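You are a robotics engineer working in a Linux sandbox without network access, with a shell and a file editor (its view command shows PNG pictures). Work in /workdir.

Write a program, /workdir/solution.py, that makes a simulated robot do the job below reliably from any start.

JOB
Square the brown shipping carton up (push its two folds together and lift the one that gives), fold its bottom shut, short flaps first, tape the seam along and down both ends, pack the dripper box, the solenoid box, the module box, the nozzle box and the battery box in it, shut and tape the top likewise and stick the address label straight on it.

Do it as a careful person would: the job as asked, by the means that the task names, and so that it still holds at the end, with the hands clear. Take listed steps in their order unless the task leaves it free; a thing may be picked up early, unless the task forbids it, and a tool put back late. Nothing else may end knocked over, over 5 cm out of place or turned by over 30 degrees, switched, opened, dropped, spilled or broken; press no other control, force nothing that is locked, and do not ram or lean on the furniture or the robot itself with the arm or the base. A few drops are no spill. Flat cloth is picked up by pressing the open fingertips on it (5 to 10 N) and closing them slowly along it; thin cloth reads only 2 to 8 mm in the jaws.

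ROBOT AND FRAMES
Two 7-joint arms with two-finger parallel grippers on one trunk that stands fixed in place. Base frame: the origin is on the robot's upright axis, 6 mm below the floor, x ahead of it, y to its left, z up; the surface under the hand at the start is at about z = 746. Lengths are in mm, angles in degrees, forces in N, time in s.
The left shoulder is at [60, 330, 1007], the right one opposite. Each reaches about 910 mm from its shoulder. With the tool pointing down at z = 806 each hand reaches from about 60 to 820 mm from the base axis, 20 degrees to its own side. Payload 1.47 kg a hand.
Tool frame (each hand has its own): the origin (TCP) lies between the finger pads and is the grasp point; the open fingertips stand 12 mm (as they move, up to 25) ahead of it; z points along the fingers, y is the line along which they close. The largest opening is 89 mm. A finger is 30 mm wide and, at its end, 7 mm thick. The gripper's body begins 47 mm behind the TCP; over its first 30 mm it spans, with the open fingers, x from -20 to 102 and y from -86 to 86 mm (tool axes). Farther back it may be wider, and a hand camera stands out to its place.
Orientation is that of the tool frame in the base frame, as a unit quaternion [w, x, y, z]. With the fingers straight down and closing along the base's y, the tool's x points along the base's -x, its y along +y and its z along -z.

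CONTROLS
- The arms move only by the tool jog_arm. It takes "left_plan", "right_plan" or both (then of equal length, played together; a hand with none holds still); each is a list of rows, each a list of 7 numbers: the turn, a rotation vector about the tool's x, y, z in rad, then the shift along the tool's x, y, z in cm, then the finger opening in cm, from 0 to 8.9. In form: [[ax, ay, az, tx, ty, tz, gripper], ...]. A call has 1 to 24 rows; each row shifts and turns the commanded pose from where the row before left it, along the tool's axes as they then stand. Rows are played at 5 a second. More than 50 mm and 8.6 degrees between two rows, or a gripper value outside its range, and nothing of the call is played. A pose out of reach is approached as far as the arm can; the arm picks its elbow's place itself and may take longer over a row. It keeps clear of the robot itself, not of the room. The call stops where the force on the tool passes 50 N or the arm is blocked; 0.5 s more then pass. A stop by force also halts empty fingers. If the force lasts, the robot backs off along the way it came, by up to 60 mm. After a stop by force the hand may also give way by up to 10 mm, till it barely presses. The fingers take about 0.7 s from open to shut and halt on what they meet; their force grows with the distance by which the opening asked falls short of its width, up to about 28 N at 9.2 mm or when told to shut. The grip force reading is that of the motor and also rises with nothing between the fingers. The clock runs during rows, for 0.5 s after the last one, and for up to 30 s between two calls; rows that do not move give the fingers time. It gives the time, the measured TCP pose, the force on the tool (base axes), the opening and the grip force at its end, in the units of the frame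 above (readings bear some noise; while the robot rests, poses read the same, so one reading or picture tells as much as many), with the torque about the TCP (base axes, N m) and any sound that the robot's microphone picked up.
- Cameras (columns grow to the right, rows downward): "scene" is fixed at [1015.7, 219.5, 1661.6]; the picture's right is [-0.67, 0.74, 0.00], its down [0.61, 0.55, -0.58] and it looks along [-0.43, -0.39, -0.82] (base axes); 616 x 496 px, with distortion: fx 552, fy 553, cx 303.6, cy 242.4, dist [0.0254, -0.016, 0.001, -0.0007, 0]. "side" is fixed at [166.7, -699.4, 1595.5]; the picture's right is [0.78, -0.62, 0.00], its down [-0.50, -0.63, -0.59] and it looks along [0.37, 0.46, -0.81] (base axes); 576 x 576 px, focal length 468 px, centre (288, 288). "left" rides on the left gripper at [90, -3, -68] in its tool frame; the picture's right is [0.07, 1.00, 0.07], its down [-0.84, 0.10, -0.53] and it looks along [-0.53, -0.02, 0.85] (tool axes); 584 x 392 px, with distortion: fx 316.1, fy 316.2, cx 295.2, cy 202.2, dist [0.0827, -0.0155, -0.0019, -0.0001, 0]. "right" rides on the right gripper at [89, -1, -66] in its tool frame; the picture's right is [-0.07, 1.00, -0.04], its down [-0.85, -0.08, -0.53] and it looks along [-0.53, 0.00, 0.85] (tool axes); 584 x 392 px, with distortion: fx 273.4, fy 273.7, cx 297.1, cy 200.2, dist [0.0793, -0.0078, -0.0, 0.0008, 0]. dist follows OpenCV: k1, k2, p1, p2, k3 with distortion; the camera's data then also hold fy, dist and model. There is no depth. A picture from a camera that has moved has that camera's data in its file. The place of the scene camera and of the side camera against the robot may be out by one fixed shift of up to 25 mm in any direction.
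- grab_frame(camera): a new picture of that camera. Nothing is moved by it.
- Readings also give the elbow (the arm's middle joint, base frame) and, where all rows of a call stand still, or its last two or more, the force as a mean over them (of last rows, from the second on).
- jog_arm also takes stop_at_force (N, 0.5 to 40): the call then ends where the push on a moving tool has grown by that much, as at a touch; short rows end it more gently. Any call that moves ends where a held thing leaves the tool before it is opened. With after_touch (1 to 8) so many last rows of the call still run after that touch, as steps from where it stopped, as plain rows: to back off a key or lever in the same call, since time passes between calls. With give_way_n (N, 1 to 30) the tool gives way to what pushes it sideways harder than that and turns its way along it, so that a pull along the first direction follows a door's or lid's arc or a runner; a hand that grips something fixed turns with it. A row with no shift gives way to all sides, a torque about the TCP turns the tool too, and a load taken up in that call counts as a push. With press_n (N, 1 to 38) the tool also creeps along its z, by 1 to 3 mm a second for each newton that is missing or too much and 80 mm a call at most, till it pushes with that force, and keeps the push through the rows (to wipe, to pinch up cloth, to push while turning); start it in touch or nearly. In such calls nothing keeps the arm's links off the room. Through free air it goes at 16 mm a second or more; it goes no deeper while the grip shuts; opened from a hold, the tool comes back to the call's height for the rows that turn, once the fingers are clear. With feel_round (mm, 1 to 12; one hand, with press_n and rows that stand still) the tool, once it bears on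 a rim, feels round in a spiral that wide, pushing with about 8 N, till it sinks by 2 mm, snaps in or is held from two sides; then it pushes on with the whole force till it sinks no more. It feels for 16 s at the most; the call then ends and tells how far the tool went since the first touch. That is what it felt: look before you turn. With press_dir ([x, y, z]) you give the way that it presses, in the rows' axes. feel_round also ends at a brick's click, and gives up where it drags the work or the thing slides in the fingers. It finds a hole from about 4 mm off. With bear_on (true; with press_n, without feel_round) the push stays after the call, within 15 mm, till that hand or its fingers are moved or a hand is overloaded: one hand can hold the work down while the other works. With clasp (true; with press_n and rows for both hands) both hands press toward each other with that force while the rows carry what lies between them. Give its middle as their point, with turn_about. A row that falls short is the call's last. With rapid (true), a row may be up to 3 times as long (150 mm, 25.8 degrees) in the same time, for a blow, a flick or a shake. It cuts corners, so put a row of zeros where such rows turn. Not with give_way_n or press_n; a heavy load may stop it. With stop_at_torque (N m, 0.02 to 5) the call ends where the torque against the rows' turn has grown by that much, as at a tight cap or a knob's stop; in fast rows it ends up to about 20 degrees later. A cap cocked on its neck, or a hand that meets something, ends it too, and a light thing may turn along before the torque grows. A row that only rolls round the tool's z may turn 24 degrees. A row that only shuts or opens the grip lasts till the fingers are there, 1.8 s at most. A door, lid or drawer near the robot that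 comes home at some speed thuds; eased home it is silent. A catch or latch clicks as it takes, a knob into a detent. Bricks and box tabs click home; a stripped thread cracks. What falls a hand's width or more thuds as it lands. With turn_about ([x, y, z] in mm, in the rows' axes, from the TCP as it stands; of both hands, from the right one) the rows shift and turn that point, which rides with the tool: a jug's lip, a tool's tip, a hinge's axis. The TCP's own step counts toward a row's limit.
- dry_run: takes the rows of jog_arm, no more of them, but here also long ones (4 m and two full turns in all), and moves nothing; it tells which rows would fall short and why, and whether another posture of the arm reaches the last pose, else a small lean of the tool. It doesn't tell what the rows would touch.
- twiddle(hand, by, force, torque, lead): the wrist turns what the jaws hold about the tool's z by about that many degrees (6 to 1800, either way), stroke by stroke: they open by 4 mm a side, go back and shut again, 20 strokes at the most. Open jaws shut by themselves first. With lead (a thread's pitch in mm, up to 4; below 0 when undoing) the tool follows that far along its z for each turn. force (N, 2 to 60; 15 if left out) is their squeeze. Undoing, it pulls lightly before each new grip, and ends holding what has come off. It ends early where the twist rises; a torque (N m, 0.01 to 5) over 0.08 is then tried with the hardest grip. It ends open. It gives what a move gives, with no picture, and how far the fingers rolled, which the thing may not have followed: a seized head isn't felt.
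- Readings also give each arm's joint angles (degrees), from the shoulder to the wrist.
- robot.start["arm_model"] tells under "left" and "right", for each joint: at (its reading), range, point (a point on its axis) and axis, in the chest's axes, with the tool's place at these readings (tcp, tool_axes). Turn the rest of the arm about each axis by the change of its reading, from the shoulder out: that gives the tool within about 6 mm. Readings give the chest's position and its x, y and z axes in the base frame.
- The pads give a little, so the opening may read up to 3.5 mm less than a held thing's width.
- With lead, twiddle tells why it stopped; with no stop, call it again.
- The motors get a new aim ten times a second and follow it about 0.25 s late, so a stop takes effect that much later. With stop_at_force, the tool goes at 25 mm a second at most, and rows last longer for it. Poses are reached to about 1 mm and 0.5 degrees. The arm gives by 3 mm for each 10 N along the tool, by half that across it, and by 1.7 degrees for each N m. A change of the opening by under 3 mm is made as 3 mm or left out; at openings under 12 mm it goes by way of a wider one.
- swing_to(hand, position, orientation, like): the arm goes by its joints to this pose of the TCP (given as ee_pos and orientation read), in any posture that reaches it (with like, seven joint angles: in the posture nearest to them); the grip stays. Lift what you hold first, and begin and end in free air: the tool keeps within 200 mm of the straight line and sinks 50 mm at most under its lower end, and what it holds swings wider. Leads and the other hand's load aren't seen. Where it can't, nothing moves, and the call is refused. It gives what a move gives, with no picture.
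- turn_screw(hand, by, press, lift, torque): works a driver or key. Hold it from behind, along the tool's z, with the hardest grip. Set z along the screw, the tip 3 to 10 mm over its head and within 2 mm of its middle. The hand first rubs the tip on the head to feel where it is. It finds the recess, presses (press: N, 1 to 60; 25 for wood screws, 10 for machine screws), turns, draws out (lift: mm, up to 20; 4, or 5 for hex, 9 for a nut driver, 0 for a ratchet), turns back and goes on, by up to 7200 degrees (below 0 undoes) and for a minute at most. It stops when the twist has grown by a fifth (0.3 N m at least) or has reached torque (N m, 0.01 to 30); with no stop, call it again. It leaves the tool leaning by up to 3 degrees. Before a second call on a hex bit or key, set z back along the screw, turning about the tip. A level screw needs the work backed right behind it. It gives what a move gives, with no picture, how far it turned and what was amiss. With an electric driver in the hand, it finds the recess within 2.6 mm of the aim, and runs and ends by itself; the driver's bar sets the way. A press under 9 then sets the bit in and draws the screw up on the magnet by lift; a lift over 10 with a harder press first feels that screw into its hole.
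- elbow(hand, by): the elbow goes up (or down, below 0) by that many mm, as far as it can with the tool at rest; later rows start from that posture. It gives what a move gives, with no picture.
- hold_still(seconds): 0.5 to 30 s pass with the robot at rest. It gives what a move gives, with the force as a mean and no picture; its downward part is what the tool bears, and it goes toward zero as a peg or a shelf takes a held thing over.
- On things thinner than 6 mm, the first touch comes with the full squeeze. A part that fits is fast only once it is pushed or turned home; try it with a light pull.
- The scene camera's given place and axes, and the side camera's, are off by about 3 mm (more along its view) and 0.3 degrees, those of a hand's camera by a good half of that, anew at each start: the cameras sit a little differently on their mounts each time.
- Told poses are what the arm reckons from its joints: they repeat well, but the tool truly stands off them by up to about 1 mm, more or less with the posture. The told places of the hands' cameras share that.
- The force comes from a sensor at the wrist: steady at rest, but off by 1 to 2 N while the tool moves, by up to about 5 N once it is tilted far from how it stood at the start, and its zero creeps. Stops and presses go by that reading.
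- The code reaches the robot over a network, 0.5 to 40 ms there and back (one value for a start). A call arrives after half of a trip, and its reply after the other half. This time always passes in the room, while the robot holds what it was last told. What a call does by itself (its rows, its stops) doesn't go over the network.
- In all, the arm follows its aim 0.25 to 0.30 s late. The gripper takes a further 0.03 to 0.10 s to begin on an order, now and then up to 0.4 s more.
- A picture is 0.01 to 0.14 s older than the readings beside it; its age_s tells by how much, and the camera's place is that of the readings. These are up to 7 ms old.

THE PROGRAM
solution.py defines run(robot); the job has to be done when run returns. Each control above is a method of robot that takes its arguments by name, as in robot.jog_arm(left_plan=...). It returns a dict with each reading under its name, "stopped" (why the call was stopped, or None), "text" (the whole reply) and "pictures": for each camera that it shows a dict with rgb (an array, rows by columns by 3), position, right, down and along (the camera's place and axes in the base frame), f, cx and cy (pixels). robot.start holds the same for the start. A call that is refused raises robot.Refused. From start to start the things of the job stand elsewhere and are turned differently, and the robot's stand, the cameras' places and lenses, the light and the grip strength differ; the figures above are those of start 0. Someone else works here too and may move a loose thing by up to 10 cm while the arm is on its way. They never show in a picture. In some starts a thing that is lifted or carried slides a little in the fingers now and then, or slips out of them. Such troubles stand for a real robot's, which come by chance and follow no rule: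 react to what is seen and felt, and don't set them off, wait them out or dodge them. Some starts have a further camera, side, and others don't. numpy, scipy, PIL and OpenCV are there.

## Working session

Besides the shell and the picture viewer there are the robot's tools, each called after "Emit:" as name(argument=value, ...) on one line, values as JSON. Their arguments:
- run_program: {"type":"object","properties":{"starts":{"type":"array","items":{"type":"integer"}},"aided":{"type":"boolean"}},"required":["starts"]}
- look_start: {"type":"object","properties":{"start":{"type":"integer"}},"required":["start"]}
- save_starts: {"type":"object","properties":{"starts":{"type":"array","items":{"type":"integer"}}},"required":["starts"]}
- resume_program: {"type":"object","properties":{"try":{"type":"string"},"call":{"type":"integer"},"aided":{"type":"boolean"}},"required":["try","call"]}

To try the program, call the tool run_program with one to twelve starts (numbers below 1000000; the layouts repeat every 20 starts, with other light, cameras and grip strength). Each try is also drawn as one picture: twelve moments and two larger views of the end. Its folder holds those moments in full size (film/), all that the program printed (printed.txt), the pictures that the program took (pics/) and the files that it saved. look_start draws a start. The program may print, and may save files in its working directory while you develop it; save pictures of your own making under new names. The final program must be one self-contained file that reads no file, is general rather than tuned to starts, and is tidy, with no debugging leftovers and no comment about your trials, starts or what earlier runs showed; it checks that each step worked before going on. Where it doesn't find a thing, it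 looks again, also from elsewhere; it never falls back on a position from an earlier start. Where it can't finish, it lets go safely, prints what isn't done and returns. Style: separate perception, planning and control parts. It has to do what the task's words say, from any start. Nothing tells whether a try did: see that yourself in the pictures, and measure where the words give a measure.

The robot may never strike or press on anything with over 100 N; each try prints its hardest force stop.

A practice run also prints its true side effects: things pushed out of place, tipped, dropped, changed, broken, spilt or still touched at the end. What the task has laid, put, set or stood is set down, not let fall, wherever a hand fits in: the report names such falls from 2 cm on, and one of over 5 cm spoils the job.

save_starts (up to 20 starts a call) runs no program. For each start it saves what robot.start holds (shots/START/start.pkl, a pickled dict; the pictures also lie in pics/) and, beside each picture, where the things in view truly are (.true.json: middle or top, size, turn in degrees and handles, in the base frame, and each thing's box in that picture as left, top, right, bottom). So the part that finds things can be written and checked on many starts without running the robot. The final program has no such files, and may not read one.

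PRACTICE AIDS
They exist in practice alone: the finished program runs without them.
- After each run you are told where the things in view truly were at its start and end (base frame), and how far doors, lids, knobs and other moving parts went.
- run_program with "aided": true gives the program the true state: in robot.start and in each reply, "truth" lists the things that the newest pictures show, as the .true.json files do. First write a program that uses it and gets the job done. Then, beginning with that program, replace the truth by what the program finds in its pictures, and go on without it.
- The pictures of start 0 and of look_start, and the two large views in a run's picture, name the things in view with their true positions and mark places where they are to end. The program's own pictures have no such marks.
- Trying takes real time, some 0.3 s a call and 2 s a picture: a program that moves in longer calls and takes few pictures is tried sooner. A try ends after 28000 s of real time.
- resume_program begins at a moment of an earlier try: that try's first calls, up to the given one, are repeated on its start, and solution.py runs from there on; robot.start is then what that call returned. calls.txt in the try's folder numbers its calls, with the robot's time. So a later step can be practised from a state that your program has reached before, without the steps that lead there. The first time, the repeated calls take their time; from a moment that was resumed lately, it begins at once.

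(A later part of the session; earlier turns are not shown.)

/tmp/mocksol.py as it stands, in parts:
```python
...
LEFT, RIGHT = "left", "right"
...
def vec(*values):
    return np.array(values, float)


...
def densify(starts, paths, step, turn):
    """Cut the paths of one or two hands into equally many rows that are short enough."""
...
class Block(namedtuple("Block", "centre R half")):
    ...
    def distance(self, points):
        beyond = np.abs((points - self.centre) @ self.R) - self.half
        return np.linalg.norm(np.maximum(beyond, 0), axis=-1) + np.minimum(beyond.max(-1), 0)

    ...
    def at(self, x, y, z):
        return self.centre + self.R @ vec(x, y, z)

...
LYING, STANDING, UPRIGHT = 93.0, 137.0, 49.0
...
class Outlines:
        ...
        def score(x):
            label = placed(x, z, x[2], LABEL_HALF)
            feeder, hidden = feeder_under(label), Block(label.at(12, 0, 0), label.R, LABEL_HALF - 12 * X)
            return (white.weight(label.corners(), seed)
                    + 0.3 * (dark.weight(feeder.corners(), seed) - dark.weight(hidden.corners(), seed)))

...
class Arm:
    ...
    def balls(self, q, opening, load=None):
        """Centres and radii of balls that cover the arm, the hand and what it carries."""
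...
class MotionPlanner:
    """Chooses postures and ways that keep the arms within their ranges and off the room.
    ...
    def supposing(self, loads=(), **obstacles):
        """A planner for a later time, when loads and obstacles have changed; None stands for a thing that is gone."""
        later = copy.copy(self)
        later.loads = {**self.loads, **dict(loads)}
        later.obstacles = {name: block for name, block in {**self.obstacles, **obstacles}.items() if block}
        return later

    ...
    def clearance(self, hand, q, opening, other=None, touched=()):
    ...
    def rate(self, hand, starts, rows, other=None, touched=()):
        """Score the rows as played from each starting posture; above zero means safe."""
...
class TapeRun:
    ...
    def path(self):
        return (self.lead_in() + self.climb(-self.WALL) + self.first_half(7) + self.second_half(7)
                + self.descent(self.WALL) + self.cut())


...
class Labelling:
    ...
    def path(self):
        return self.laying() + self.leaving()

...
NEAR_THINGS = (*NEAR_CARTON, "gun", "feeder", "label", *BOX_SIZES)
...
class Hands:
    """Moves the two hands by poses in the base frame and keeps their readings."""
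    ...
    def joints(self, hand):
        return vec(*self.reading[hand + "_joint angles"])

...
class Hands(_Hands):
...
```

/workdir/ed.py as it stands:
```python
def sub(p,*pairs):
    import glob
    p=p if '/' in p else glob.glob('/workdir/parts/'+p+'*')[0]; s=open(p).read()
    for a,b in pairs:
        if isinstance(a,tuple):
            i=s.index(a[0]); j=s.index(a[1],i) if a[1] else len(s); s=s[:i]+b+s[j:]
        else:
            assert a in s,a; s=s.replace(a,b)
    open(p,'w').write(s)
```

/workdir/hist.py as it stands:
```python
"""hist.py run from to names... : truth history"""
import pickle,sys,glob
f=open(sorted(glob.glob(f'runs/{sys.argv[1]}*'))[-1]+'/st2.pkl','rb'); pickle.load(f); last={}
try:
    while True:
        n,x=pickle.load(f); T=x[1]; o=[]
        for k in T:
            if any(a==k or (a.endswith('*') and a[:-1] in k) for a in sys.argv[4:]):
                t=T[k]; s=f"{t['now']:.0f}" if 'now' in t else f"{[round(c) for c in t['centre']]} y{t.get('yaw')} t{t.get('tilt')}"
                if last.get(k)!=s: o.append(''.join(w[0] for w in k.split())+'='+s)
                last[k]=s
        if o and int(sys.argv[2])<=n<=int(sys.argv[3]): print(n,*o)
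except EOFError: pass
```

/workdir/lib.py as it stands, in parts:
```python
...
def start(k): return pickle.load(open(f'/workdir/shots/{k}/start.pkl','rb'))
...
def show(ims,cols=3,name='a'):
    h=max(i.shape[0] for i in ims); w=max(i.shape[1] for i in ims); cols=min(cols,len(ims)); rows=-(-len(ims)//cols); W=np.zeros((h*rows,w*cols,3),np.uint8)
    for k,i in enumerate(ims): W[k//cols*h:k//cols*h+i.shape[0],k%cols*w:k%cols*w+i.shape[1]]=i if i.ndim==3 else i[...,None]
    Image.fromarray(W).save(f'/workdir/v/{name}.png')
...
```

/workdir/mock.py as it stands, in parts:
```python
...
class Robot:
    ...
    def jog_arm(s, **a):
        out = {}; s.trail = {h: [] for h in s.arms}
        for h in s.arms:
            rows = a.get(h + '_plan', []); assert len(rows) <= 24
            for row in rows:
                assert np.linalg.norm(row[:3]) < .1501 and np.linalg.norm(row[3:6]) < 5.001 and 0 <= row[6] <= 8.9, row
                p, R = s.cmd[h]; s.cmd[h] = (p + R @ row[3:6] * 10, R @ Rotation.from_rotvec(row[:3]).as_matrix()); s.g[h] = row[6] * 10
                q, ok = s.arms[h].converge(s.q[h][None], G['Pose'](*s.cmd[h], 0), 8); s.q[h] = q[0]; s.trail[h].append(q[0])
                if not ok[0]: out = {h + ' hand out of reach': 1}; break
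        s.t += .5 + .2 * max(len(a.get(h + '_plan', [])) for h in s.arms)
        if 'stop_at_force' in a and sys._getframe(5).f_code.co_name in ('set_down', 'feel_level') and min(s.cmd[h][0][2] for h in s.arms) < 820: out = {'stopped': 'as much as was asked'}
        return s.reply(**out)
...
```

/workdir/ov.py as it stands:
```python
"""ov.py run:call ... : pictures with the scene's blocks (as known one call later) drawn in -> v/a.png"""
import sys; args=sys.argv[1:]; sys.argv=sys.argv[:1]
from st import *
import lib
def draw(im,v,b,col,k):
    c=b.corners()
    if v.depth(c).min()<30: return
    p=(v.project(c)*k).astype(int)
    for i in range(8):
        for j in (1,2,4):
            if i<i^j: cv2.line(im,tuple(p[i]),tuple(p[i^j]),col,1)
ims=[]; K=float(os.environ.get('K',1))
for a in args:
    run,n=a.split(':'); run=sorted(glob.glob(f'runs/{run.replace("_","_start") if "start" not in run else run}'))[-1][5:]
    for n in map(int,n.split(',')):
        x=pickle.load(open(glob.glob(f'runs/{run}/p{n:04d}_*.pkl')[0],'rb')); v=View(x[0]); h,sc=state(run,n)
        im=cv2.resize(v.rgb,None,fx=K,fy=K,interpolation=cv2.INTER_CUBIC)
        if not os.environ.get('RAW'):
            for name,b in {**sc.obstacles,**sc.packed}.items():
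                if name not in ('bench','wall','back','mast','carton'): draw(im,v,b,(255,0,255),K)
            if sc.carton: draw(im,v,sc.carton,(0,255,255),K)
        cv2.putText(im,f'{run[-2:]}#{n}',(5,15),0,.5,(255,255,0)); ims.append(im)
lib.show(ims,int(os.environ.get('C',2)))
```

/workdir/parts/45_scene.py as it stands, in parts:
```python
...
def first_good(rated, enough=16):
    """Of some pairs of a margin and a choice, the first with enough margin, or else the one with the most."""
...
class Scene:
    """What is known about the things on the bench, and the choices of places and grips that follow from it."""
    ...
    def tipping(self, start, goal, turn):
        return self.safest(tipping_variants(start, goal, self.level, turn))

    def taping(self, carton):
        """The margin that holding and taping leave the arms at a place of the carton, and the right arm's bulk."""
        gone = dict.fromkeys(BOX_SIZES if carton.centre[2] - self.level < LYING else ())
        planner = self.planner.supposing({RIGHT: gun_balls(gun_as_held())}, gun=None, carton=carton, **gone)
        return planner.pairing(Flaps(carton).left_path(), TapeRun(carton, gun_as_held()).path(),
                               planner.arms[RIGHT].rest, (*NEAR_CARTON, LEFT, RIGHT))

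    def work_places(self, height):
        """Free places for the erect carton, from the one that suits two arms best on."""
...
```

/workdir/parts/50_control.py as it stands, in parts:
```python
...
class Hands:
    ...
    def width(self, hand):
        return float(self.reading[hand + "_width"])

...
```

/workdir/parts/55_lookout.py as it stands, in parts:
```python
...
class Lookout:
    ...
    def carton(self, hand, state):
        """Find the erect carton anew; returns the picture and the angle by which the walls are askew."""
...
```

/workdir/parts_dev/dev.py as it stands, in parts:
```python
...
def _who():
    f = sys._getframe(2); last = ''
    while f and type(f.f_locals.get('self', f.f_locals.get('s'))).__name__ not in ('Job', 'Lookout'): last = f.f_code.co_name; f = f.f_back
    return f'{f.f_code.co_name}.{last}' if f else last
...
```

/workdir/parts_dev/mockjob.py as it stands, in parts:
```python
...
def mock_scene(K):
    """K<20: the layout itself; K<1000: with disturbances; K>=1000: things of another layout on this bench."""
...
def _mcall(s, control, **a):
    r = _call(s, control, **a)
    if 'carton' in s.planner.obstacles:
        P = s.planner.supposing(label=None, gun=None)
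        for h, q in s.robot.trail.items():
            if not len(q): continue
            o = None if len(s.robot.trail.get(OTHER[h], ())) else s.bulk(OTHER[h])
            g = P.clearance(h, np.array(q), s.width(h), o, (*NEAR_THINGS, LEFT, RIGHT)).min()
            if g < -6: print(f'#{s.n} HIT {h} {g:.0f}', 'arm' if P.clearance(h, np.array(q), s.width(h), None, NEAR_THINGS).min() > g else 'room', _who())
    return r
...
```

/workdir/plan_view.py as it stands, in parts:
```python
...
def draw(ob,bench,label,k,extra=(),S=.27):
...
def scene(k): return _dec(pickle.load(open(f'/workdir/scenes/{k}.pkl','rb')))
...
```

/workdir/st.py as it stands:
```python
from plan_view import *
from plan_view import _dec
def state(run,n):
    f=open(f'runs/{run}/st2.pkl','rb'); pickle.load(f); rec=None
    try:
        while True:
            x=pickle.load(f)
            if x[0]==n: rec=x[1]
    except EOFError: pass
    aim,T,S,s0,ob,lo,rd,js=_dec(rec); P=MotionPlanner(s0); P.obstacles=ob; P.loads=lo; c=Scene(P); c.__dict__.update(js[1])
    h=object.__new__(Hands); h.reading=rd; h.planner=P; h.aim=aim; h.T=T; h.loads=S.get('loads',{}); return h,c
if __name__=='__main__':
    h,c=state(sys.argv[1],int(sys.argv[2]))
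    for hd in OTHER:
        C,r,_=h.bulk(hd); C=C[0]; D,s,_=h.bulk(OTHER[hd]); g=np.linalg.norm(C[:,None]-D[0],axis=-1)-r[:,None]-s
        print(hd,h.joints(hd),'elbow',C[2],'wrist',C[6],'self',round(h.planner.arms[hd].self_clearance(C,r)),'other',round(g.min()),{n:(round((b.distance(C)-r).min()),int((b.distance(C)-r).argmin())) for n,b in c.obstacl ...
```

```bash
cd /workdir && cat > dg.py <<'EOF'
from plan_view import *
sys.argv=[sys.argv[0],'0']+sys.argv[1:]; exec(open('parts_dev/mockjob.py').read().split('_L = ')[0])
def mk(K):
    c=Scene(MotionPlanner(start(K%20))); ob,c.level,c.bench=mock_scene(K); c.obstacles.update(ob); return c
if __name__=='__main__':
    ims=[]
    for K in map(int,sys.argv[2:]):
        c=mk(K); W=list(c.work_places(STANDING)); ims.append(draw(c.obstacles,c.bench,c.obstacles['label'],K,W[:3]))
        print(K,[(*w.centre[:2].astype(int).tolist(),round(w.yaw),round(c.taping(w)[0])) for w in W[:4]])
    show(ims,4)
EOF
python3 dg.py 1018 1031 1038 1039; grep -B2 -A1 HIT /tmp/mk41.txt | cut -c1-150
```

```text
  chose room to turn t 21 ([450.0, -255.0], -85)
== #138 cpu25 turn the carton over
#139 HIT left -21 room picture._approach
#140 HIT left -21 room lift_box.reach
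== #158 cpu26 pack the dripper boxTraceback (most recent call last):
  File "/workdir/dg.py", line 8, in <module>
    c=mk(K); W=list(c.work_places(STANDING)); ims.append(draw(c.obstacles,c.bench,c.obstacles['label'],K,W[:3]))
  File "/workdir/dg.py", line 4, in mk
    c=Scene(MotionPlanner(start(K%20))); ob,c.level,c.bench=mock_scene(K); c.obstacles.update(ob); return c
                                                            ~~~~~~~~~~^^^
  File "<string>", line 6, in mock_scene
  File "<string>", line 5, in <lambda>
NameError: name '_dec' is not defined
```

View /workdir/v/a.png

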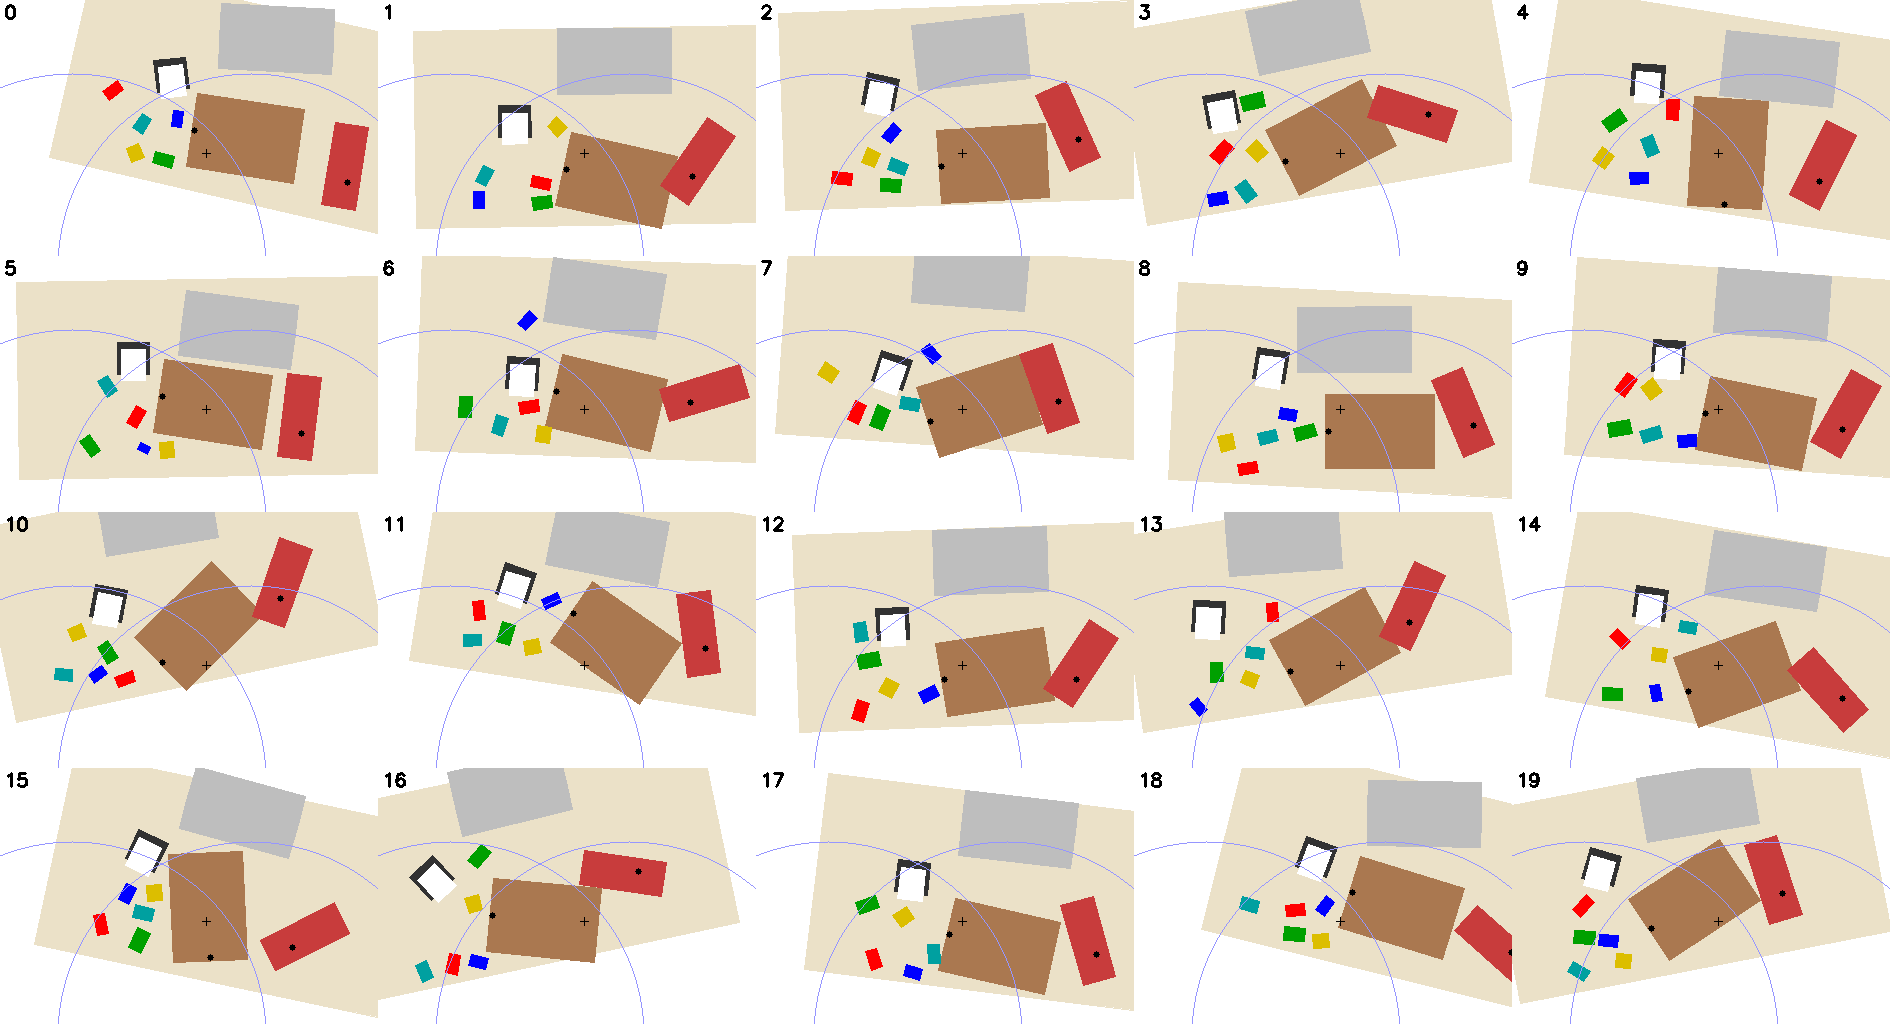

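```bash
cd /workdir && sed -i '1a from plan_view import _dec' dg.py && cat >> parts_dev/mockjob.py <<'EOF'
_sp = Scene.standing_place
def _msp(s):
    r = _sp(s)
    if r[0] < 10: print('  places', s.carton.centre[:2].round(), round(s.carton.yaw), [(*w.centre[:2].astype(int).tolist(), round(w.yaw), round(s.tipping(s.carton, w, 90)[0]), round(s.taping(w)[0])) for w in itertools.islice(s.work_places(STANDING), 3)])
    return r
Scene.standing_place = _msp
EOF
python3 - <<'EOF'
from ed import sub
sub('/workdir/parts_dev/mockjob.py',("else 'room', _who())","else [n for n in P.obstacles if P.supposing(**{n: None}).clearance(h, np.array(q), s.width(h), None, NEAR_THINGS).min() > g] or 'self', _who(), len(q))"))
EOF
./mk 1031 1038 41 | cut -c1-150; grep -h places /tmp/mk1031.txt /tmp/mk1038.txt
```

```text
1031 FAIL stand_up > make_room_for > chosen > chosen Failed('there is no place to work on the carton') #49  
1038 FAIL stand_up > make_room_for > chosen > chosen Failed('there is no place to work on the carton') #71  
41 ok  ["left -21 ['wall'] picture._approach 6", "left -21 ['wall'] lift_box.reach 4"]
1 of 3
  places [ 515. -346.] -86 [(525, -210, -85, 21, 0), (540, -210, -75, 0, 14), (510, -195, -95, 32, 0)]
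  places [ 515. -346.] -86 [(540, -180, -80, 0, 6), (525, -165, -90, 35, 0), (525, -210, -85, 21, 0)]
  places [ 501. -444.] -74 [(480, -255, -90, 0, 0), (495, -270, -80, 0, 7), (450, -270, -80, 0, 16)]
  places [ 501. -444.] -74 [(480, -255, -90, 0, 0), (495, -270, -80, 0, 7), (450, -270, -80, 0, 16)]
  places [ 501. -444.] -74 [(480, -180, -80, 0, 0), (480, -150, -85, 0, 0), (480, -210, -85, 0, 0)]
  places [ 501. -444.] -74 [(480, -165, -80, 0, 0), (480, -195, -85, 0, 0), (480, -195, -75, 0, 14)]
```

```bash
cd /workdir && cp /tmp/mocksol.py /tmp/ms0.py && cat >> /tmp/mocksol.py <<'EOF'
_c2 = Hands.call
def _c3(s, control, **a):
    q0 = s.joints(LEFT); r = _c2(s, control, **a)
    if 136 <= s.n <= 140 and len(s.robot.trail.get(LEFT, ())):
        c, rad = s.planner.arms[LEFT].balls(np.array(s.robot.trail[LEFT]), s.width(LEFT)); g = s.planner.obstacles['wall'].distance(c) - rad
        print(s.n, control, q0.round(), s.joints(LEFT).round(), g.min(1).round(), g.argmin(1))
    if s.n > 140: sys.exit()
    return r
Hands.call = _c3
EOF
python3 mock.py 41 | tail -7 | cut -c1-220
```

```text
trying again: the gun does not come to stand where it should
trying again: the gun does not come to stand where it should
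trying again: the gun does not come to stand where it should
trying again: the gun does not come to stand where it should
trying again: the gun does not come to stand where it should
EXC tape:2241 > insist:1984 > hold_shut_again:2237 > insist:1985 > return_gun:2204 > put_back:2003 > put_on_bench:1997 > set_down:1991 Failed('the gun does not come to stand where it should') #127
#127 end, real 7s cpu 7s
```

```bash
cd /workdir && python3 - <<'EOF'
from ed import sub
sub('/workdir/mock.py',("sys._getframe(5).f_code.co_name in ('set_down', 'feel_level')","any(sys._getframe(i).f_code.co_name in ('set_down', 'feel_level') for i in (4, 5, 6))"))
EOF
python3 mock.py 41 | tail -6 | cut -c1-220
```

```text
trying again: the gun does not come to stand where it should
trying again: the gun does not come to stand where it should
trying again: the gun does not come to stand where it should
trying again: the gun does not come to stand where it should
EXC tape:2241 > insist:1984 > hold_shut_again:2237 > insist:1985 > return_gun:2204 > put_back:2003 > put_on_bench:1997 > set_down:1991 Failed('the gun does not come to stand where it should') #127
#127 end, real 7s cpu 7s
```

```bash
cd /workdir && sed -i 's/for i in (4, 5, 6))/for i in (5, 6, 7))/' mock.py && python3 mock.py 41 | tail -5 | cut -c1-220
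```

```text
== #138 cpu24 turn the carton over
#139 HIT left -21 ['wall'] picture._approach 6
139 jog_arm [-17.  12.  72. 101.   6.  44. -45.] [-70.  28. 114. 129.  -2.  63. -88.] [ 97.  74.  42.  18.  -3. -21.] [2 2 2 2 2 2]
#140 HIT left -21 ['wall'] lift_box.reach 4
140 swing_to [-70.  28. 114. 129.  -2.  63. -88.] [-58.  16. 104. 131.   6.  60. -34.] [-21.   1.  23.  44.] [2 2 2 2]
```

```bash
cd /workdir && cat >> /tmp/mocksol.py <<'EOF'
_sw = MotionPlanner.straight_way
def _sw2(s, hand, q, here, path, other, beside, touched):
    w = _sw(s, hand, q, here, path, other, beside, touched)
    if w and hand == LEFT and abs(q[0] + 17) < 1 and abs(q[2] - 72) < 1:
        for step in (45, 35, 20, 8):
            rows = densify({0: here}, {0: w}, step, 8)[0]; sc, tr = s.rate(hand, q[None], rows, other); print('SW', step, len(rows), sc, tr[0, -1].round(), s.clearance(hand, tr[0, -1], 89).round())
    return w
MotionPlanner.straight_way = _sw2
EOF
python3 mock.py 41 | grep SW; python3 - <<'EOF'
from plan_view import *
ob=scene(1)[0]; print(ob['wall'].centre,ob['wall'].half,ob['wall'].yaw, ob['wall'].distance(vec(60,330,1007)))
EOF
```

```text
SW 45 6 [-1000.] [-57.   9. 105. 112.  18.  51. -69.] 74.0
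SW 35 8 [19.7] [ -27.  -18.   56.  126.   39.   76. -122.] 129.0
SW 20 13 [35.7] [ -28.  -18.   57.  126.   39.   77. -122.] 128.0
SW 8 32 [42.8] [ -28.  -18.   57.  126.   39.   77. -122.] 128.0
[ 546.5 1637.3 2184.7] [3000.  1124.5 1500. ] 1.0 174.09740498462793
```

```bash
cd /workdir && cat > /tmp/e.py <<'EOF'
import sys; sys.path.insert(0,'/workdir')
from ed import sub
sub('30', ('            if score[0] > 10:\n', '            if score[0] > 10 and np.abs(np.diff(trail[0], axis=0, prepend=q[None])).max() < 15:\n'))
sub('45', ('''                    if margin > 0:
                        yield min(margin, first_good(self.tipping(tube, goal, 90) for goal in goals)[0]), (stages, tube)''',
'''                    if margin > 0:
                        farther = tube._replace(centre=tube.at(20, 0, 0))
                        yield min(margin, first_good(self.tipping(farther, goal, 90) for goal in goals)[0]), (stages, tube)'''),
 ('things[:1])[1].min() > 15', 'things[:1])[1].min() > 5'))
EOF
python3 /tmp/e.py && time ./mk $(seq 60 79) && ./b ""
```

```text
75 ok ['left hand out of reach'] 
20 of 20
real	5m56.720s
user	10m28.250s
sys	0m4.489s
```

Emit:
run_program(starts=[44,47,49,63], aided=true)

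```text
start 44: the program ran to its end; ended at 998 s after 610 calls; force stops 0; side effects: none; picture: runs/062_start44/film.png
truly, at the start (base frame, mm): brown shipping carton middle [393.0, -196.0, 751.0], turned -4.0 degrees; dripper box middle [602.0, 221.0, 769.0], turned 125.0 degrees; brown shipping carton inside top [391.0, -236.0, 842.0], turned -4.0 degrees; solenoid box middle [644.0, 5.0, 772.0], turned 178.0 degrees; module box middle [509.0, 88.0, 766.0], turned -159.0 degrees; nozzle box middle [390.0, 129.0, 764.0], turned -88.0 degrees; battery box middle [464.0, 260.0, 760.0], turned 143.0 degrees; address label middle [725.0, 95.0, 824.0], turned -93.0 degrees; brown shipping carton left bottom flap middle [368.0, -282.0, 758.0], turned to 0.0 degrees (shut 90.0, open 0.0); brown shipping carton front bottom flap middle [388.0, -287.0, 751.0], turned to 0.0 degrees (shut 90.0, open 0.0); brown shipping carton back bottom flap middle [567.0, -299.0, 761.0], turned to 0.0 degrees (shut 90.0, open 0.0); brown shipping carton left wall middle [373.0, -195.0, 758.0], turned to 2.0 degrees (shut 90.0, open 0.0); brown shipping carton right bottom flap middle [587.0, -296.0, 754.0], turned to -0.0 degrees (shut 90.0, open 0.0); brown shipping carton back wall middle [573.0, -208.0, 761.0], turned to 178.0 degrees (shut 90.0, open 0.0); brown shipping carton left top flap middle [379.0, -108.0, 758.0], turned to 0.0 degrees (shut 90.0, open 0.0); brown shipping carton front top flap middle [399.0, -105.0, 751.0], turned to 0.0 degrees (shut 90.0, open 0.0)
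truly, at the end (base frame, mm): brown shipping carton middle [543.0, -158.0, 796.0], turned -85.0 degrees; dripper box middle [494.0, -105.0, 777.0], turned -87.0 degrees; brown shipping carton inside top [452.0, -166.0, 757.0], turned -85.0 degrees; solenoid box middle [515.0, -225.0, 779.0], turned -85.0 degrees; module box middle [437.0, -232.0, 774.0], turned -86.0 degrees; nozzle box middle [433.0, -155.0, 771.0], turned -84.0 degrees; battery box middle [434.0, -164.0, 797.0], turned -84.0 degrees; address label middle [408.0, -173.0, 844.0], turned -175.0 degrees; brown shipping carton back top flap middle [406.0, -172.0, 842.0], turned to 90.2 degrees (shut 90.0, open 0.0); brown shipping carton left top flap middle [445.0, -101.0, 838.0], turned to 89.9 degrees (shut 90.0, open 0.0); brown shipping carton front top flap middle [497.0, -162.0, 842.0], turned to 90.2 degrees (shut 90.0, open 0.0); brown shipping carton right top flap middle [457.0, -233.0, 838.0], turned to 89.9 degrees (shut 90.0, open 0.0); brown shipping carton left wall middle [441.0, -55.0, 796.0], turned to 89.6 degrees (shut 90.0, open 0.0); brown shipping carton back wall middle [360.0, -176.0, 796.0], turned to 90.4 degrees (shut 90.0, open 0.0); brown shipping carton left bottom flap middle [445.0, -101.0, 754.0], turned to 89.7 degrees (shut 90.0, open 0.0); brown shipping carton back bottom flap middle [406.0, -172.0, 751.0], turned to 90.0 degrees (shut 90.0, open 0.0)
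truly, parts that move: brown shipping carton left bottom flap turns from 90 (shut) to 0 (open) degrees: 0 at the start, 0 to 115 on the way, 89.7 at the end; brown shipping carton front bottom flap turns from 90 (shut) to 0 (open) degrees: 0 at the start, 0 to 90.3 on the way, 90 at the end; brown shipping carton back bottom flap turns from 90 (shut) to 0 (open) degrees: 0 at the start, -0.8 to 90.3 on the way, 90 at the end; brown shipping carton left wall turns from 90 (shut) to 0 (open) degrees: 2 at the start, 2 to 135 on the way, 89.6 at the end; brown shipping carton right bottom flap turns from 90 (shut) to 0 (open) degrees: -0 at the start, -0.1 to 115.9 on the way, 89.7 at the end; brown shipping carton back wall turns from 90 (shut) to 0 (open) degrees: 178 at the start, 45 to 178 on the way, 90.4 at the end; brown shipping carton left top flap turns from 90 (shut) to 0 (open) degrees: 0 at the start, 0 to 97.6 on the way, 89.9 at the end; brown shipping carton front top flap turns from 90 (shut) to 0 (open) degrees: 0 at the start, -1 to 90.3 on the way, 90.2 at the end
#12 surv; #52 squa; #69 stan; #110 fold; #169 {'heard': 'snap'}
#191 tape; #223 turn;   #248 slid [-0.6  1.   2.8]
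#253 drip; trying again: the fingers have come down on something at the solenoid box
#283 sole; #308 modu; #331 nozz;   chose way to take th 5 
  chose room for the b 5 
#354 batt; #395 fold;   gun [-2.1  0.1 15.4]
#431 {'heard': 'snap'}
#448 {'heard': 'snap'}
  fit taped [0.69, 0.69] [ 0.8 -0.2] [ 0.2 -0.3]
trying again: the tape does not lie along the seam and down both ends
#501 {'stopped': 'stopped in row 9 (left hand): the held thing left the tool; the commanded pose is now the measured one'}
#545 {'heard': 'snap'}
#564 tape; #608 stic; #610 end, real 1314s cpu 41s

start 47: the program ran to its end; ended at 862 s after 491 calls; force stops 0; side effects: none; picture: runs/062_start47/film.png
truly, at the start (base frame, mm): brown shipping carton middle [466.0, -143.0, 745.0], turned -72.0 degrees; dripper box middle [451.0, 141.0, 764.0], turned 158.0 degrees; brown shipping carton inside top [428.0, -155.0, 837.0], turned -72.0 degrees; solenoid box middle [470.0, 227.0, 766.0], turned -23.0 degrees; module box middle [502.0, 29.0, 761.0], turned 80.0 degrees; nozzle box middle [688.0, -47.0, 759.0], turned -139.0 degrees; battery box middle [618.0, 331.0, 755.0], turned -124.0 degrees; address label middle [601.0, 105.0, 818.0], turned -109.0 degrees; brown shipping carton left wall middle [460.0, -124.0, 752.0], turned to 2.0 degrees (shut 90.0, open 0.0); brown shipping carton left bottom flap middle [376.0, -150.0, 752.0], turned to 0.0 degrees (shut 90.0, open 0.0); brown shipping carton front bottom flap middle [379.0, -171.0, 745.0], turned to 0.0 degrees (shut 90.0, open 0.0); brown shipping carton left top flap middle [543.0, -98.0, 752.0], turned to 0.0 degrees (shut 90.0, open 0.0); brown shipping carton front top flap middle [553.0, -116.0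, 745.0], turned to 0.0 degrees (shut 90.0, open 0.0); brown shipping carton back wall middle [520.0, -315.0, 755.0], turned to 178.0 degrees (shut 90.0, open 0.0); brown shipping carton back bottom flap middle [433.0, -342.0, 755.0], turned to 0.0 degrees (shut 90.0, open 0.0); brown shipping carton right wall middle [526.0, -334.0, 748.0], turned to 2.0 degrees (shut 90.0, open 0.0)
truly, at the end (base frame, mm): brown shipping carton middle [571.0, -151.0, 791.0], turned -80.0 degrees; dripper box middle [522.0, -96.0, 771.0], turned -81.0 degrees; brown shipping carton inside top [480.0, -167.0, 751.0], turned -80.0 degrees; solenoid box middle [429.0, -113.0, 773.0], turned 101.0 degrees; module box middle [544.0, -217.0, 768.0], turned 101.0 degrees; nozzle box middle [472.0, -196.0, 766.0], turned -81.0 degrees; battery box middle [474.0, -193.0, 792.0], turned 100.0 degrees; address label middle [437.0, -176.0, 838.0], turned -170.0 degrees; brown shipping carton left top flap middle [469.0, -102.0, 833.0], turned to 89.9 degrees (shut 90.0, open 0.0); brown shipping carton back top flap middle [435.0, -176.0, 836.0], turned to 90.2 degrees (shut 90.0, open 0.0); brown shipping carton front top flap middle [526.0, -159.0, 836.0], turned to 90.2 degrees (shut 90.0, open 0.0); brown shipping carton right top flap middle [491.0, -233.0, 833.0], turned to 89.9 degrees (shut 90.0, open 0.0); brown shipping carton left wall middle [461.0, -57.0, 791.0], turned to 89.5 degrees (shut 90.0, open 0.0); brown shipping carton back wall middle [390.0, -184.0, 791.0], turned to 90.5 degrees (shut 90.0, open 0.0); brown shipping carton left bottom flap middle [469.0, -102.0, 749.0], turned to 89.7 degrees (shut 90.0, open 0.0); brown shipping carton back bottom flap middle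 [435.0, -176.0, 745.0], turned to 90.0 degrees (shut 90.0, open 0.0)
truly, parts that move: brown shipping carton left wall turns from 90 (shut) to 0 (open) degrees: 2 at the start, 2 to 135 on the way, 89.5 at the end; brown shipping carton left bottom flap turns from 90 (shut) to 0 (open) degrees: 0 at the start, 0 to 116 on the way, 89.7 at the end; brown shipping carton front bottom flap turns from 90 (shut) to 0 (open) degrees: 0 at the start, 0 to 90.3 on the way, 90 at the end; brown shipping carton left top flap turns from 90 (shut) to 0 (open) degrees: 0 at the start, 0 to 98.1 on the way, 89.9 at the end; brown shipping carton front top flap turns from 90 (shut) to 0 (open) degrees: 0 at the start, -1.3 to 90.3 on the way, 90.2 at the end; brown shipping carton back wall turns from 90 (shut) to 0 (open) degrees: 178 at the start, 45 to 178 on the way, 90.5 at the end; brown shipping carton back bottom flap turns from 90 (shut) to 0 (open) degrees: 0 at the start, -1 to 90.3 on the way, 90 at the end; brown shipping carton right wall turns from 90 (shut) to 0 (open) degrees: 2 at the start, 2 to 135 on the way, 89.5 at the end
#13 surv;   fit tube [0.57, 0.79] [-74.6  -4.2] [-2.1  4.2]
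#51 squa; #66 stan; #108 fold; #140 {'heard': 'snap, rip'}
#151 {'heard': 'snap'}
#168 tape; #201 turn; #224 drip; #250 sole; #271 modu; #298 nozz;   #312 slid [-0.6  0.4  3.1]
#317 batt; #357 fold; #365 {'stopped': 'stopped in row 4 (right hand): the held thing left the tool; the commanded pose is now the measured one'}
trying again: the gun has slipped out of the fingers
#407 {'heard': 'snap, rip'}
#419 {'heard': 'snap'}
#435 tape; #450 REFUSED swing_to it found no way there; nothing moved
#489 stic; #491 end, real 1080s cpu 33s

start 49: the program ran to its end; ended at 671 s after 355 calls; force stops 0; side effects: none; picture: runs/062_start49/film.png
truly, at the start (base frame, mm): brown shipping carton middle [452.0, -217.0, 739.0], turned -102.0 degrees; dripper box middle [412.0, 201.0, 759.0], turned 101.0 degrees; brown shipping carton inside top [413.0, -209.0, 831.0], turned -102.0 degrees; solenoid box middle [573.0, 178.0, 761.0], turned -36.0 degrees; module box middle [389.0, 84.0, 755.0], turned -73.0 degrees; nozzle box middle [364.0, -49.0, 753.0], turned -88.0 degrees; battery box middle [557.0, 83.0, 749.0], turned 38.0 degrees; address label middle [654.0, 23.0, 813.0], turned -94.0 degrees; brown shipping carton back wall middle [414.0, -393.0, 750.0], turned to 178.0 degrees (shut 90.0, open 0.0); brown shipping carton back top flap middle [504.0, -412.0, 750.0], turned to 0.0 degrees (shut 90.0, open 0.0); brown shipping carton front top flap middle [541.0, -236.0, 739.0], turned to 0.0 degrees (shut 90.0, open 0.0); brown shipping carton left wall middle [456.0, -197.0, 746.0], turned to 2.0 degrees (shut 90.0, open 0.0); brown shipping carton back bottom flap middle [325.0, -374.0, 750.0], turned to 0.0 degrees (shut 90.0, open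 0.0); brown shipping carton left top flap middle [541.0, -216.0, 746.0], turned to 0.0 degrees (shut 90.0, open 0.0); brown shipping carton front bottom flap middle [362.0, -198.0, 739.0], turned to 0.0 degrees (shut 90.0, open 0.0); brown shipping carton left bottom flap middle [370.0, -179.0, 746.0], turned to 0.0 degrees (shut 90.0, open 0.0)
truly, at the end (base frame, mm): brown shipping carton middle [616.0, -242.0, 785.0], turned -80.0 degrees; dripper box middle [563.0, -190.0, 766.0], turned -83.0 degrees; brown shipping carton inside top [526.0, -259.0, 745.0], turned -80.0 degrees; solenoid box middle [587.0, -278.0, 768.0], turned 102.0 degrees; module box middle [491.0, -330.0, 763.0], turned -79.0 degrees; nozzle box middle [489.0, -236.0, 760.0], turned 101.0 degrees; battery box middle [491.0, -239.0, 788.0], turned 102.0 degrees; address label middle [654.0, 23.0, 813.0], turned -94.0 degrees; brown shipping carton front top flap middle [616.0, -242.0, 876.0], turned to 0.2 degrees (shut 90.0, open 0.0); brown shipping carton back top flap middle [436.0, -272.0, 876.0], turned to 1.1 degrees (shut 90.0, open 0.0); brown shipping carton left top flap middle [512.0, -185.0, 851.0], turned to 57.3 degrees (shut 90.0, open 0.0); brown shipping carton right top flap middle [540.0, -329.0, 851.0], turned to 58.0 degrees (shut 90.0, open 0.0); brown shipping carton back wall middle [435.0, -272.0, 785.0], turned to 89.1 degrees (shut 90.0, open 0.0); brown shipping carton left wall middle [506.0, -147.0, 785.0], turned to 90.9 degrees (shut 90.0, open 0.0); brown shipping carton right wall middle [546.0, -367.0, 785.0], turned to 90.9 degrees (shut 90.0, open 0.0); brown shipping carton front bottom flap middle [572.0, -250.0, 739.0], turned to 90.0 degrees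 (shut 90.0, open 0.0)
truly, parts that move: brown shipping carton back wall turns from 90 (shut) to 0 (open) degrees: 178 at the start, 45 to 178 on the way, 89.1 at the end; brown shipping carton back top flap turns from 90 (shut) to 0 (open) degrees: 0 at the start, 0 to 3.2 on the way, 1.1 at the end; brown shipping carton front top flap turns from 90 (shut) to 0 (open) degrees: 0 at the start, -1.4 to 1.5 on the way, 0.2 at the end; brown shipping carton left wall turns from 90 (shut) to 0 (open) degrees: 2 at the start, 2 to 135 on the way, 90.9 at the end; brown shipping carton back bottom flap turns from 90 (shut) to 0 (open) degrees: 0 at the start, -1.6 to 90.3 on the way, 90 at the end; brown shipping carton left top flap turns from 90 (shut) to 0 (open) degrees: 0 at the start, 0 to 96.8 on the way, 57.3 at the end; brown shipping carton front bottom flap turns from 90 (shut) to 0 (open) degrees: 0 at the start, 0 to 90.3 on the way, 90 at the end; brown shipping carton left bottom flap turns from 90 (shut) to 0 (open) degrees: 0 at the start, 0 to 114 on the way, 89.8 at the end
#14 surv; #33 squa; #52 stan; #95 fold; #141 {'heard': 'snap'}
#162 tape;   chose room to turn t 12 ([525.0, -255.0], -80)
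#195 turn; #224 drip; #241 REFUSED swing_to it found no way there; nothing moved
#251 sole;   close module 1323 [-91.7  -8. ] 0
trying again: the module box has been moved
#277 {'stopped': 'stopped in row 2 (right hand): the held thing left the tool; the commanded pose is now the measured one'}
#290 modu;   chose way to take th 3 
  chose room for the n 3 
#310 nozz; #331 batt; EXC fold:2170 > fold_long:2153 > lead_flaps:2133 > press_along:2017 > bear:1686 Failed('the left hand finds nothing firm to press on') #353
#355 end, real 765s cpu 65s

start 63: the program ran to its end; ended at 376 s after 256 calls; force stops 0; side effects: none; picture: runs/062_start63/film.png
truly, at the start (base frame, mm): brown shipping carton middle [497.0, -46.0, 741.0], turned -62.0 degrees; dripper box middle [673.0, 161.0, 761.0], turned 104.0 degrees; brown shipping carton inside top [462.0, -64.0, 833.0], turned -62.0 degrees; solenoid box middle [487.0, 274.0, 763.0], turned -43.0 degrees; module box middle [341.0, 185.0, 758.0], turned 37.0 degrees; nozzle box middle [314.0, 289.0, 755.0], turned -80.0 degrees; battery box middle [490.0, 144.0, 751.0], turned -137.0 degrees; address label middle [620.0, 275.0, 814.0], turned -79.0 degrees; brown shipping carton left bottom flap middle [410.0, -69.0, 748.0], turned to 0.0 degrees (shut 90.0, open 0.0); brown shipping carton front bottom flap middle [416.0, -88.0, 741.0], turned to 0.0 degrees (shut 90.0, open 0.0); brown shipping carton left wall middle [488.0, -28.0, 748.0], turned to 2.0 degrees (shut 90.0, open 0.0); label feeder middle [645.0, 280.0, 777.0], turned -79.0 degrees; brown shipping carton back bottom flap middle [499.0, -248.0, 751.0], turned to 0.0 degrees (shut 90.0, open 0.0); brown shipping carton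 left top flap middle [565.0, 12.0, 748.0], turned to 0.0 degrees (shut 90.0, open 0.0); brown shipping carton front top flap middle [578.0, -4.0, 741.0], turned to 0.0 degrees (shut 90.0, open 0.0); brown shipping carton back wall middle [580.0, -206.0, 751.0], turned to 178.0 degrees (shut 90.0, open 0.0)
truly, at the end (base frame, mm): brown shipping carton middle [396.0, -182.0, 876.0], turned -80.0 degrees; dripper box middle [673.0, 161.0, 761.0], turned 104.0 degrees; brown shipping carton inside top [486.0, -166.0, 915.0], turned -80.0 degrees; solenoid box middle [487.0, 274.0, 763.0], turned -43.0 degrees; module box middle [341.0, 185.0, 758.0], turned 37.0 degrees; nozzle box middle [314.0, 289.0, 755.0], turned -80.0 degrees; battery box middle [490.0, 144.0, 751.0], turned -137.0 degrees; address label middle [620.0, 275.0, 814.0], turned -79.0 degrees; brown shipping carton left bottom flap middle [474.0, -101.0, 919.0], turned to 87.6 degrees (shut 90.0, open 0.0); brown shipping carton back bottom flap middle [541.0, -156.0, 949.0], turned to 52.7 degrees (shut 90.0, open 0.0); brown shipping carton front bottom flap middle [431.0, -176.0, 949.0], turned to 52.8 degrees (shut 90.0, open 0.0); brown shipping carton left wall middle [466.0, -56.0, 876.0], turned to 90.0 degrees (shut 90.0, open 0.0); brown shipping carton right bottom flap middle [498.0, -231.0, 919.0], turned to 87.6 degrees (shut 90.0, open 0.0); brown shipping carton back wall middle [576.0, -150.0, 876.0], turned to 90.0 degrees (shut 90.0, open 0.0); brown shipping carton left top flap middle [466.0, -56.0, 788.0], turned to -0.0 degrees (shut 90.0, open 0.0); brown shipping carton right wall middle [506.0, -276.0, 876.0], turned to 90.0 degrees (shut 90.0, open 0.0)
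truly, parts that move: brown shipping carton left bottom flap turns from 90 (shut) to 0 (open) degrees: 0 at the start, 0 to 114.9 on the way, 87.6 at the end; brown shipping carton front bottom flap turns from 90 (shut) to 0 (open) degrees: 0 at the start, 0 to 90.3 on the way, 52.8 at the end; brown shipping carton left wall turns from 90 (shut) to 0 (open) degrees: 2 at the start, 2 to 135 on the way, 90 at the end; brown shipping carton back bottom flap turns from 90 (shut) to 0 (open) degrees: 0 at the start, -0.6 to 90.3 on the way, 52.7 at the end; brown shipping carton left top flap turns from 90 (shut) to 0 (open) degrees: 0 at the start, 0 to 0 on the way, -0 at the end; brown shipping carton front top flap turns from 90 (shut) to 0 (open) degrees: 0 at the start, -0.3 to 1.4 on the way, 0.4 at the end; brown shipping carton back wall turns from 90 (shut) to 0 (open) degrees: 178 at the start, 45 to 178 on the way, 90 at the end; brown shipping carton right bottom flap turns from 90 (shut) to 0 (open) degrees: -0 at the start, -0.1 to 116.3 on the way, 87.6 at the end
#14 surv; #59 squa; #77 stan; #120 fold; #130 {'stopped': 'stopped in row 4 (right hand): the held thing left the tool; the commanded pose is now the measured one'}
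trying again: the gun has slipped out of the fingers
trying again: the gun is not to be seen
trying again: the gun is not to be seen
trying again: the gun is not to be seen
trying again: the gun is not to be seen
trying again: the gun is not to be seen
EXC tape:2242 > insist:1985 > hold_shut_again:2238 > insist:1986 > return_gun:2206 > gun:1897 > locate:1887 Failed('the gun is not to be seen') #254
#256 end, real 409s cpu 24s
```

```bash
cd /workdir; grep -B3 -A2 'out of reach' /tmp/mk75.txt | cut -c1-120 | head -8
```

```text
== #119 cpu8 tape the bottom
  chose room to turn t 19 ([480.0, -195.0], -85)
== #145 cpu14 turn the carton over
#152 {'left hand out of reach': 1}
trying again: left hand out of reach
#153 {'left hand out of reach': 1}
== #166 cpu15 pack the dripper box
trying again: the solenoid box has been moved
```

```bash
cd /workdir; W=130 ./tr 062_63 127 131; python3 hist.py 062_start63 126 136 'red*' | cut -c1-120 | head -7; python3 hist.py 062_start47 362 370 'red*' | cut -c1-120 | head -6; W=140 ./tr 062_49 346 353; ls runs/062_start63/p013*; RAW=1 C=2 python3 ov.py 062_63:133
```

```text
#127 pic right
#128 t237 take_gun.grip | r [ 627.7 -490.4 769. ] F[ 1.4 -0.7 0.6] w22.1 
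#129 t238 take_gun.shift | r [ 627.9 -491.7 781. ] F[ 0.7 -0.6 -3.9] w22.1 
#130 t240 take_gun.shift | r [ 627.9 -490.8 882.2] F[ 0.6 -0.3 0.5] w0.0 {'stopped': 'stopped in row 4 (right hand): the held thin
#131 t242 clear_hands.withdraw | r [ 628.4 -490. 1009.3] F[ 0.8 -0.5 0.6] w0.0 
128 rtg=[630, -429, 768] y72.0 t0
129 rtg=[630, -430, 780] y72.0 t0
130 rtg=[705, -465, 785] y65.0 t90
363 rtg=[559, -488, 772] y19.0 t0
364 rtg=[559, -488, 785] y19.0 t0
365 rtg=[543, -514, 772] y20.0 t0
#346 t655 swing fold_long._approach | l [ 566.5 -175.8 978.5] F[-0.4 -0.8 -0.1] w0.0 
#347 t657 swing fold_long._approach | l [ 611.2 -161.8 978.9] F[-0.4 -0.6 -0.2] w0.0 
#348 t660 fold_long._approach | r [ 500.3 -260.2 981.2] F[-0.6 -0.5 -0.4] w88.8 
#349 t662 fold_long.move | r [ 525. -256.6 905.3] F[-0.5 -0.5 -0.1] w88.8 
#350 t664 fold_long.move | r [ 526. -256.3 842.6] F[ 0. -0.4 4.6] w89.7 
#351 t665 lead_flaps.move | l [ 611.2 -162.6 943.5] F[-0.6 0.1 4.6] w0.0 
#352 t666 press_along.bear | l [ 612.3 -162.4 942.9] F[-1. 1. 7.9] w0.0 
#353 t667 press_along.bear | l [ 612.2 -162.3 942.8] F[-0.3 0.7 9. ] w0.0 
runs/062_start63/p0133_right.pkl
runs/062_start63/p0135_right.pkl
runs/062_start63/p0137_right.pkl
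runs/062_start63/p0139_right.pkl
```

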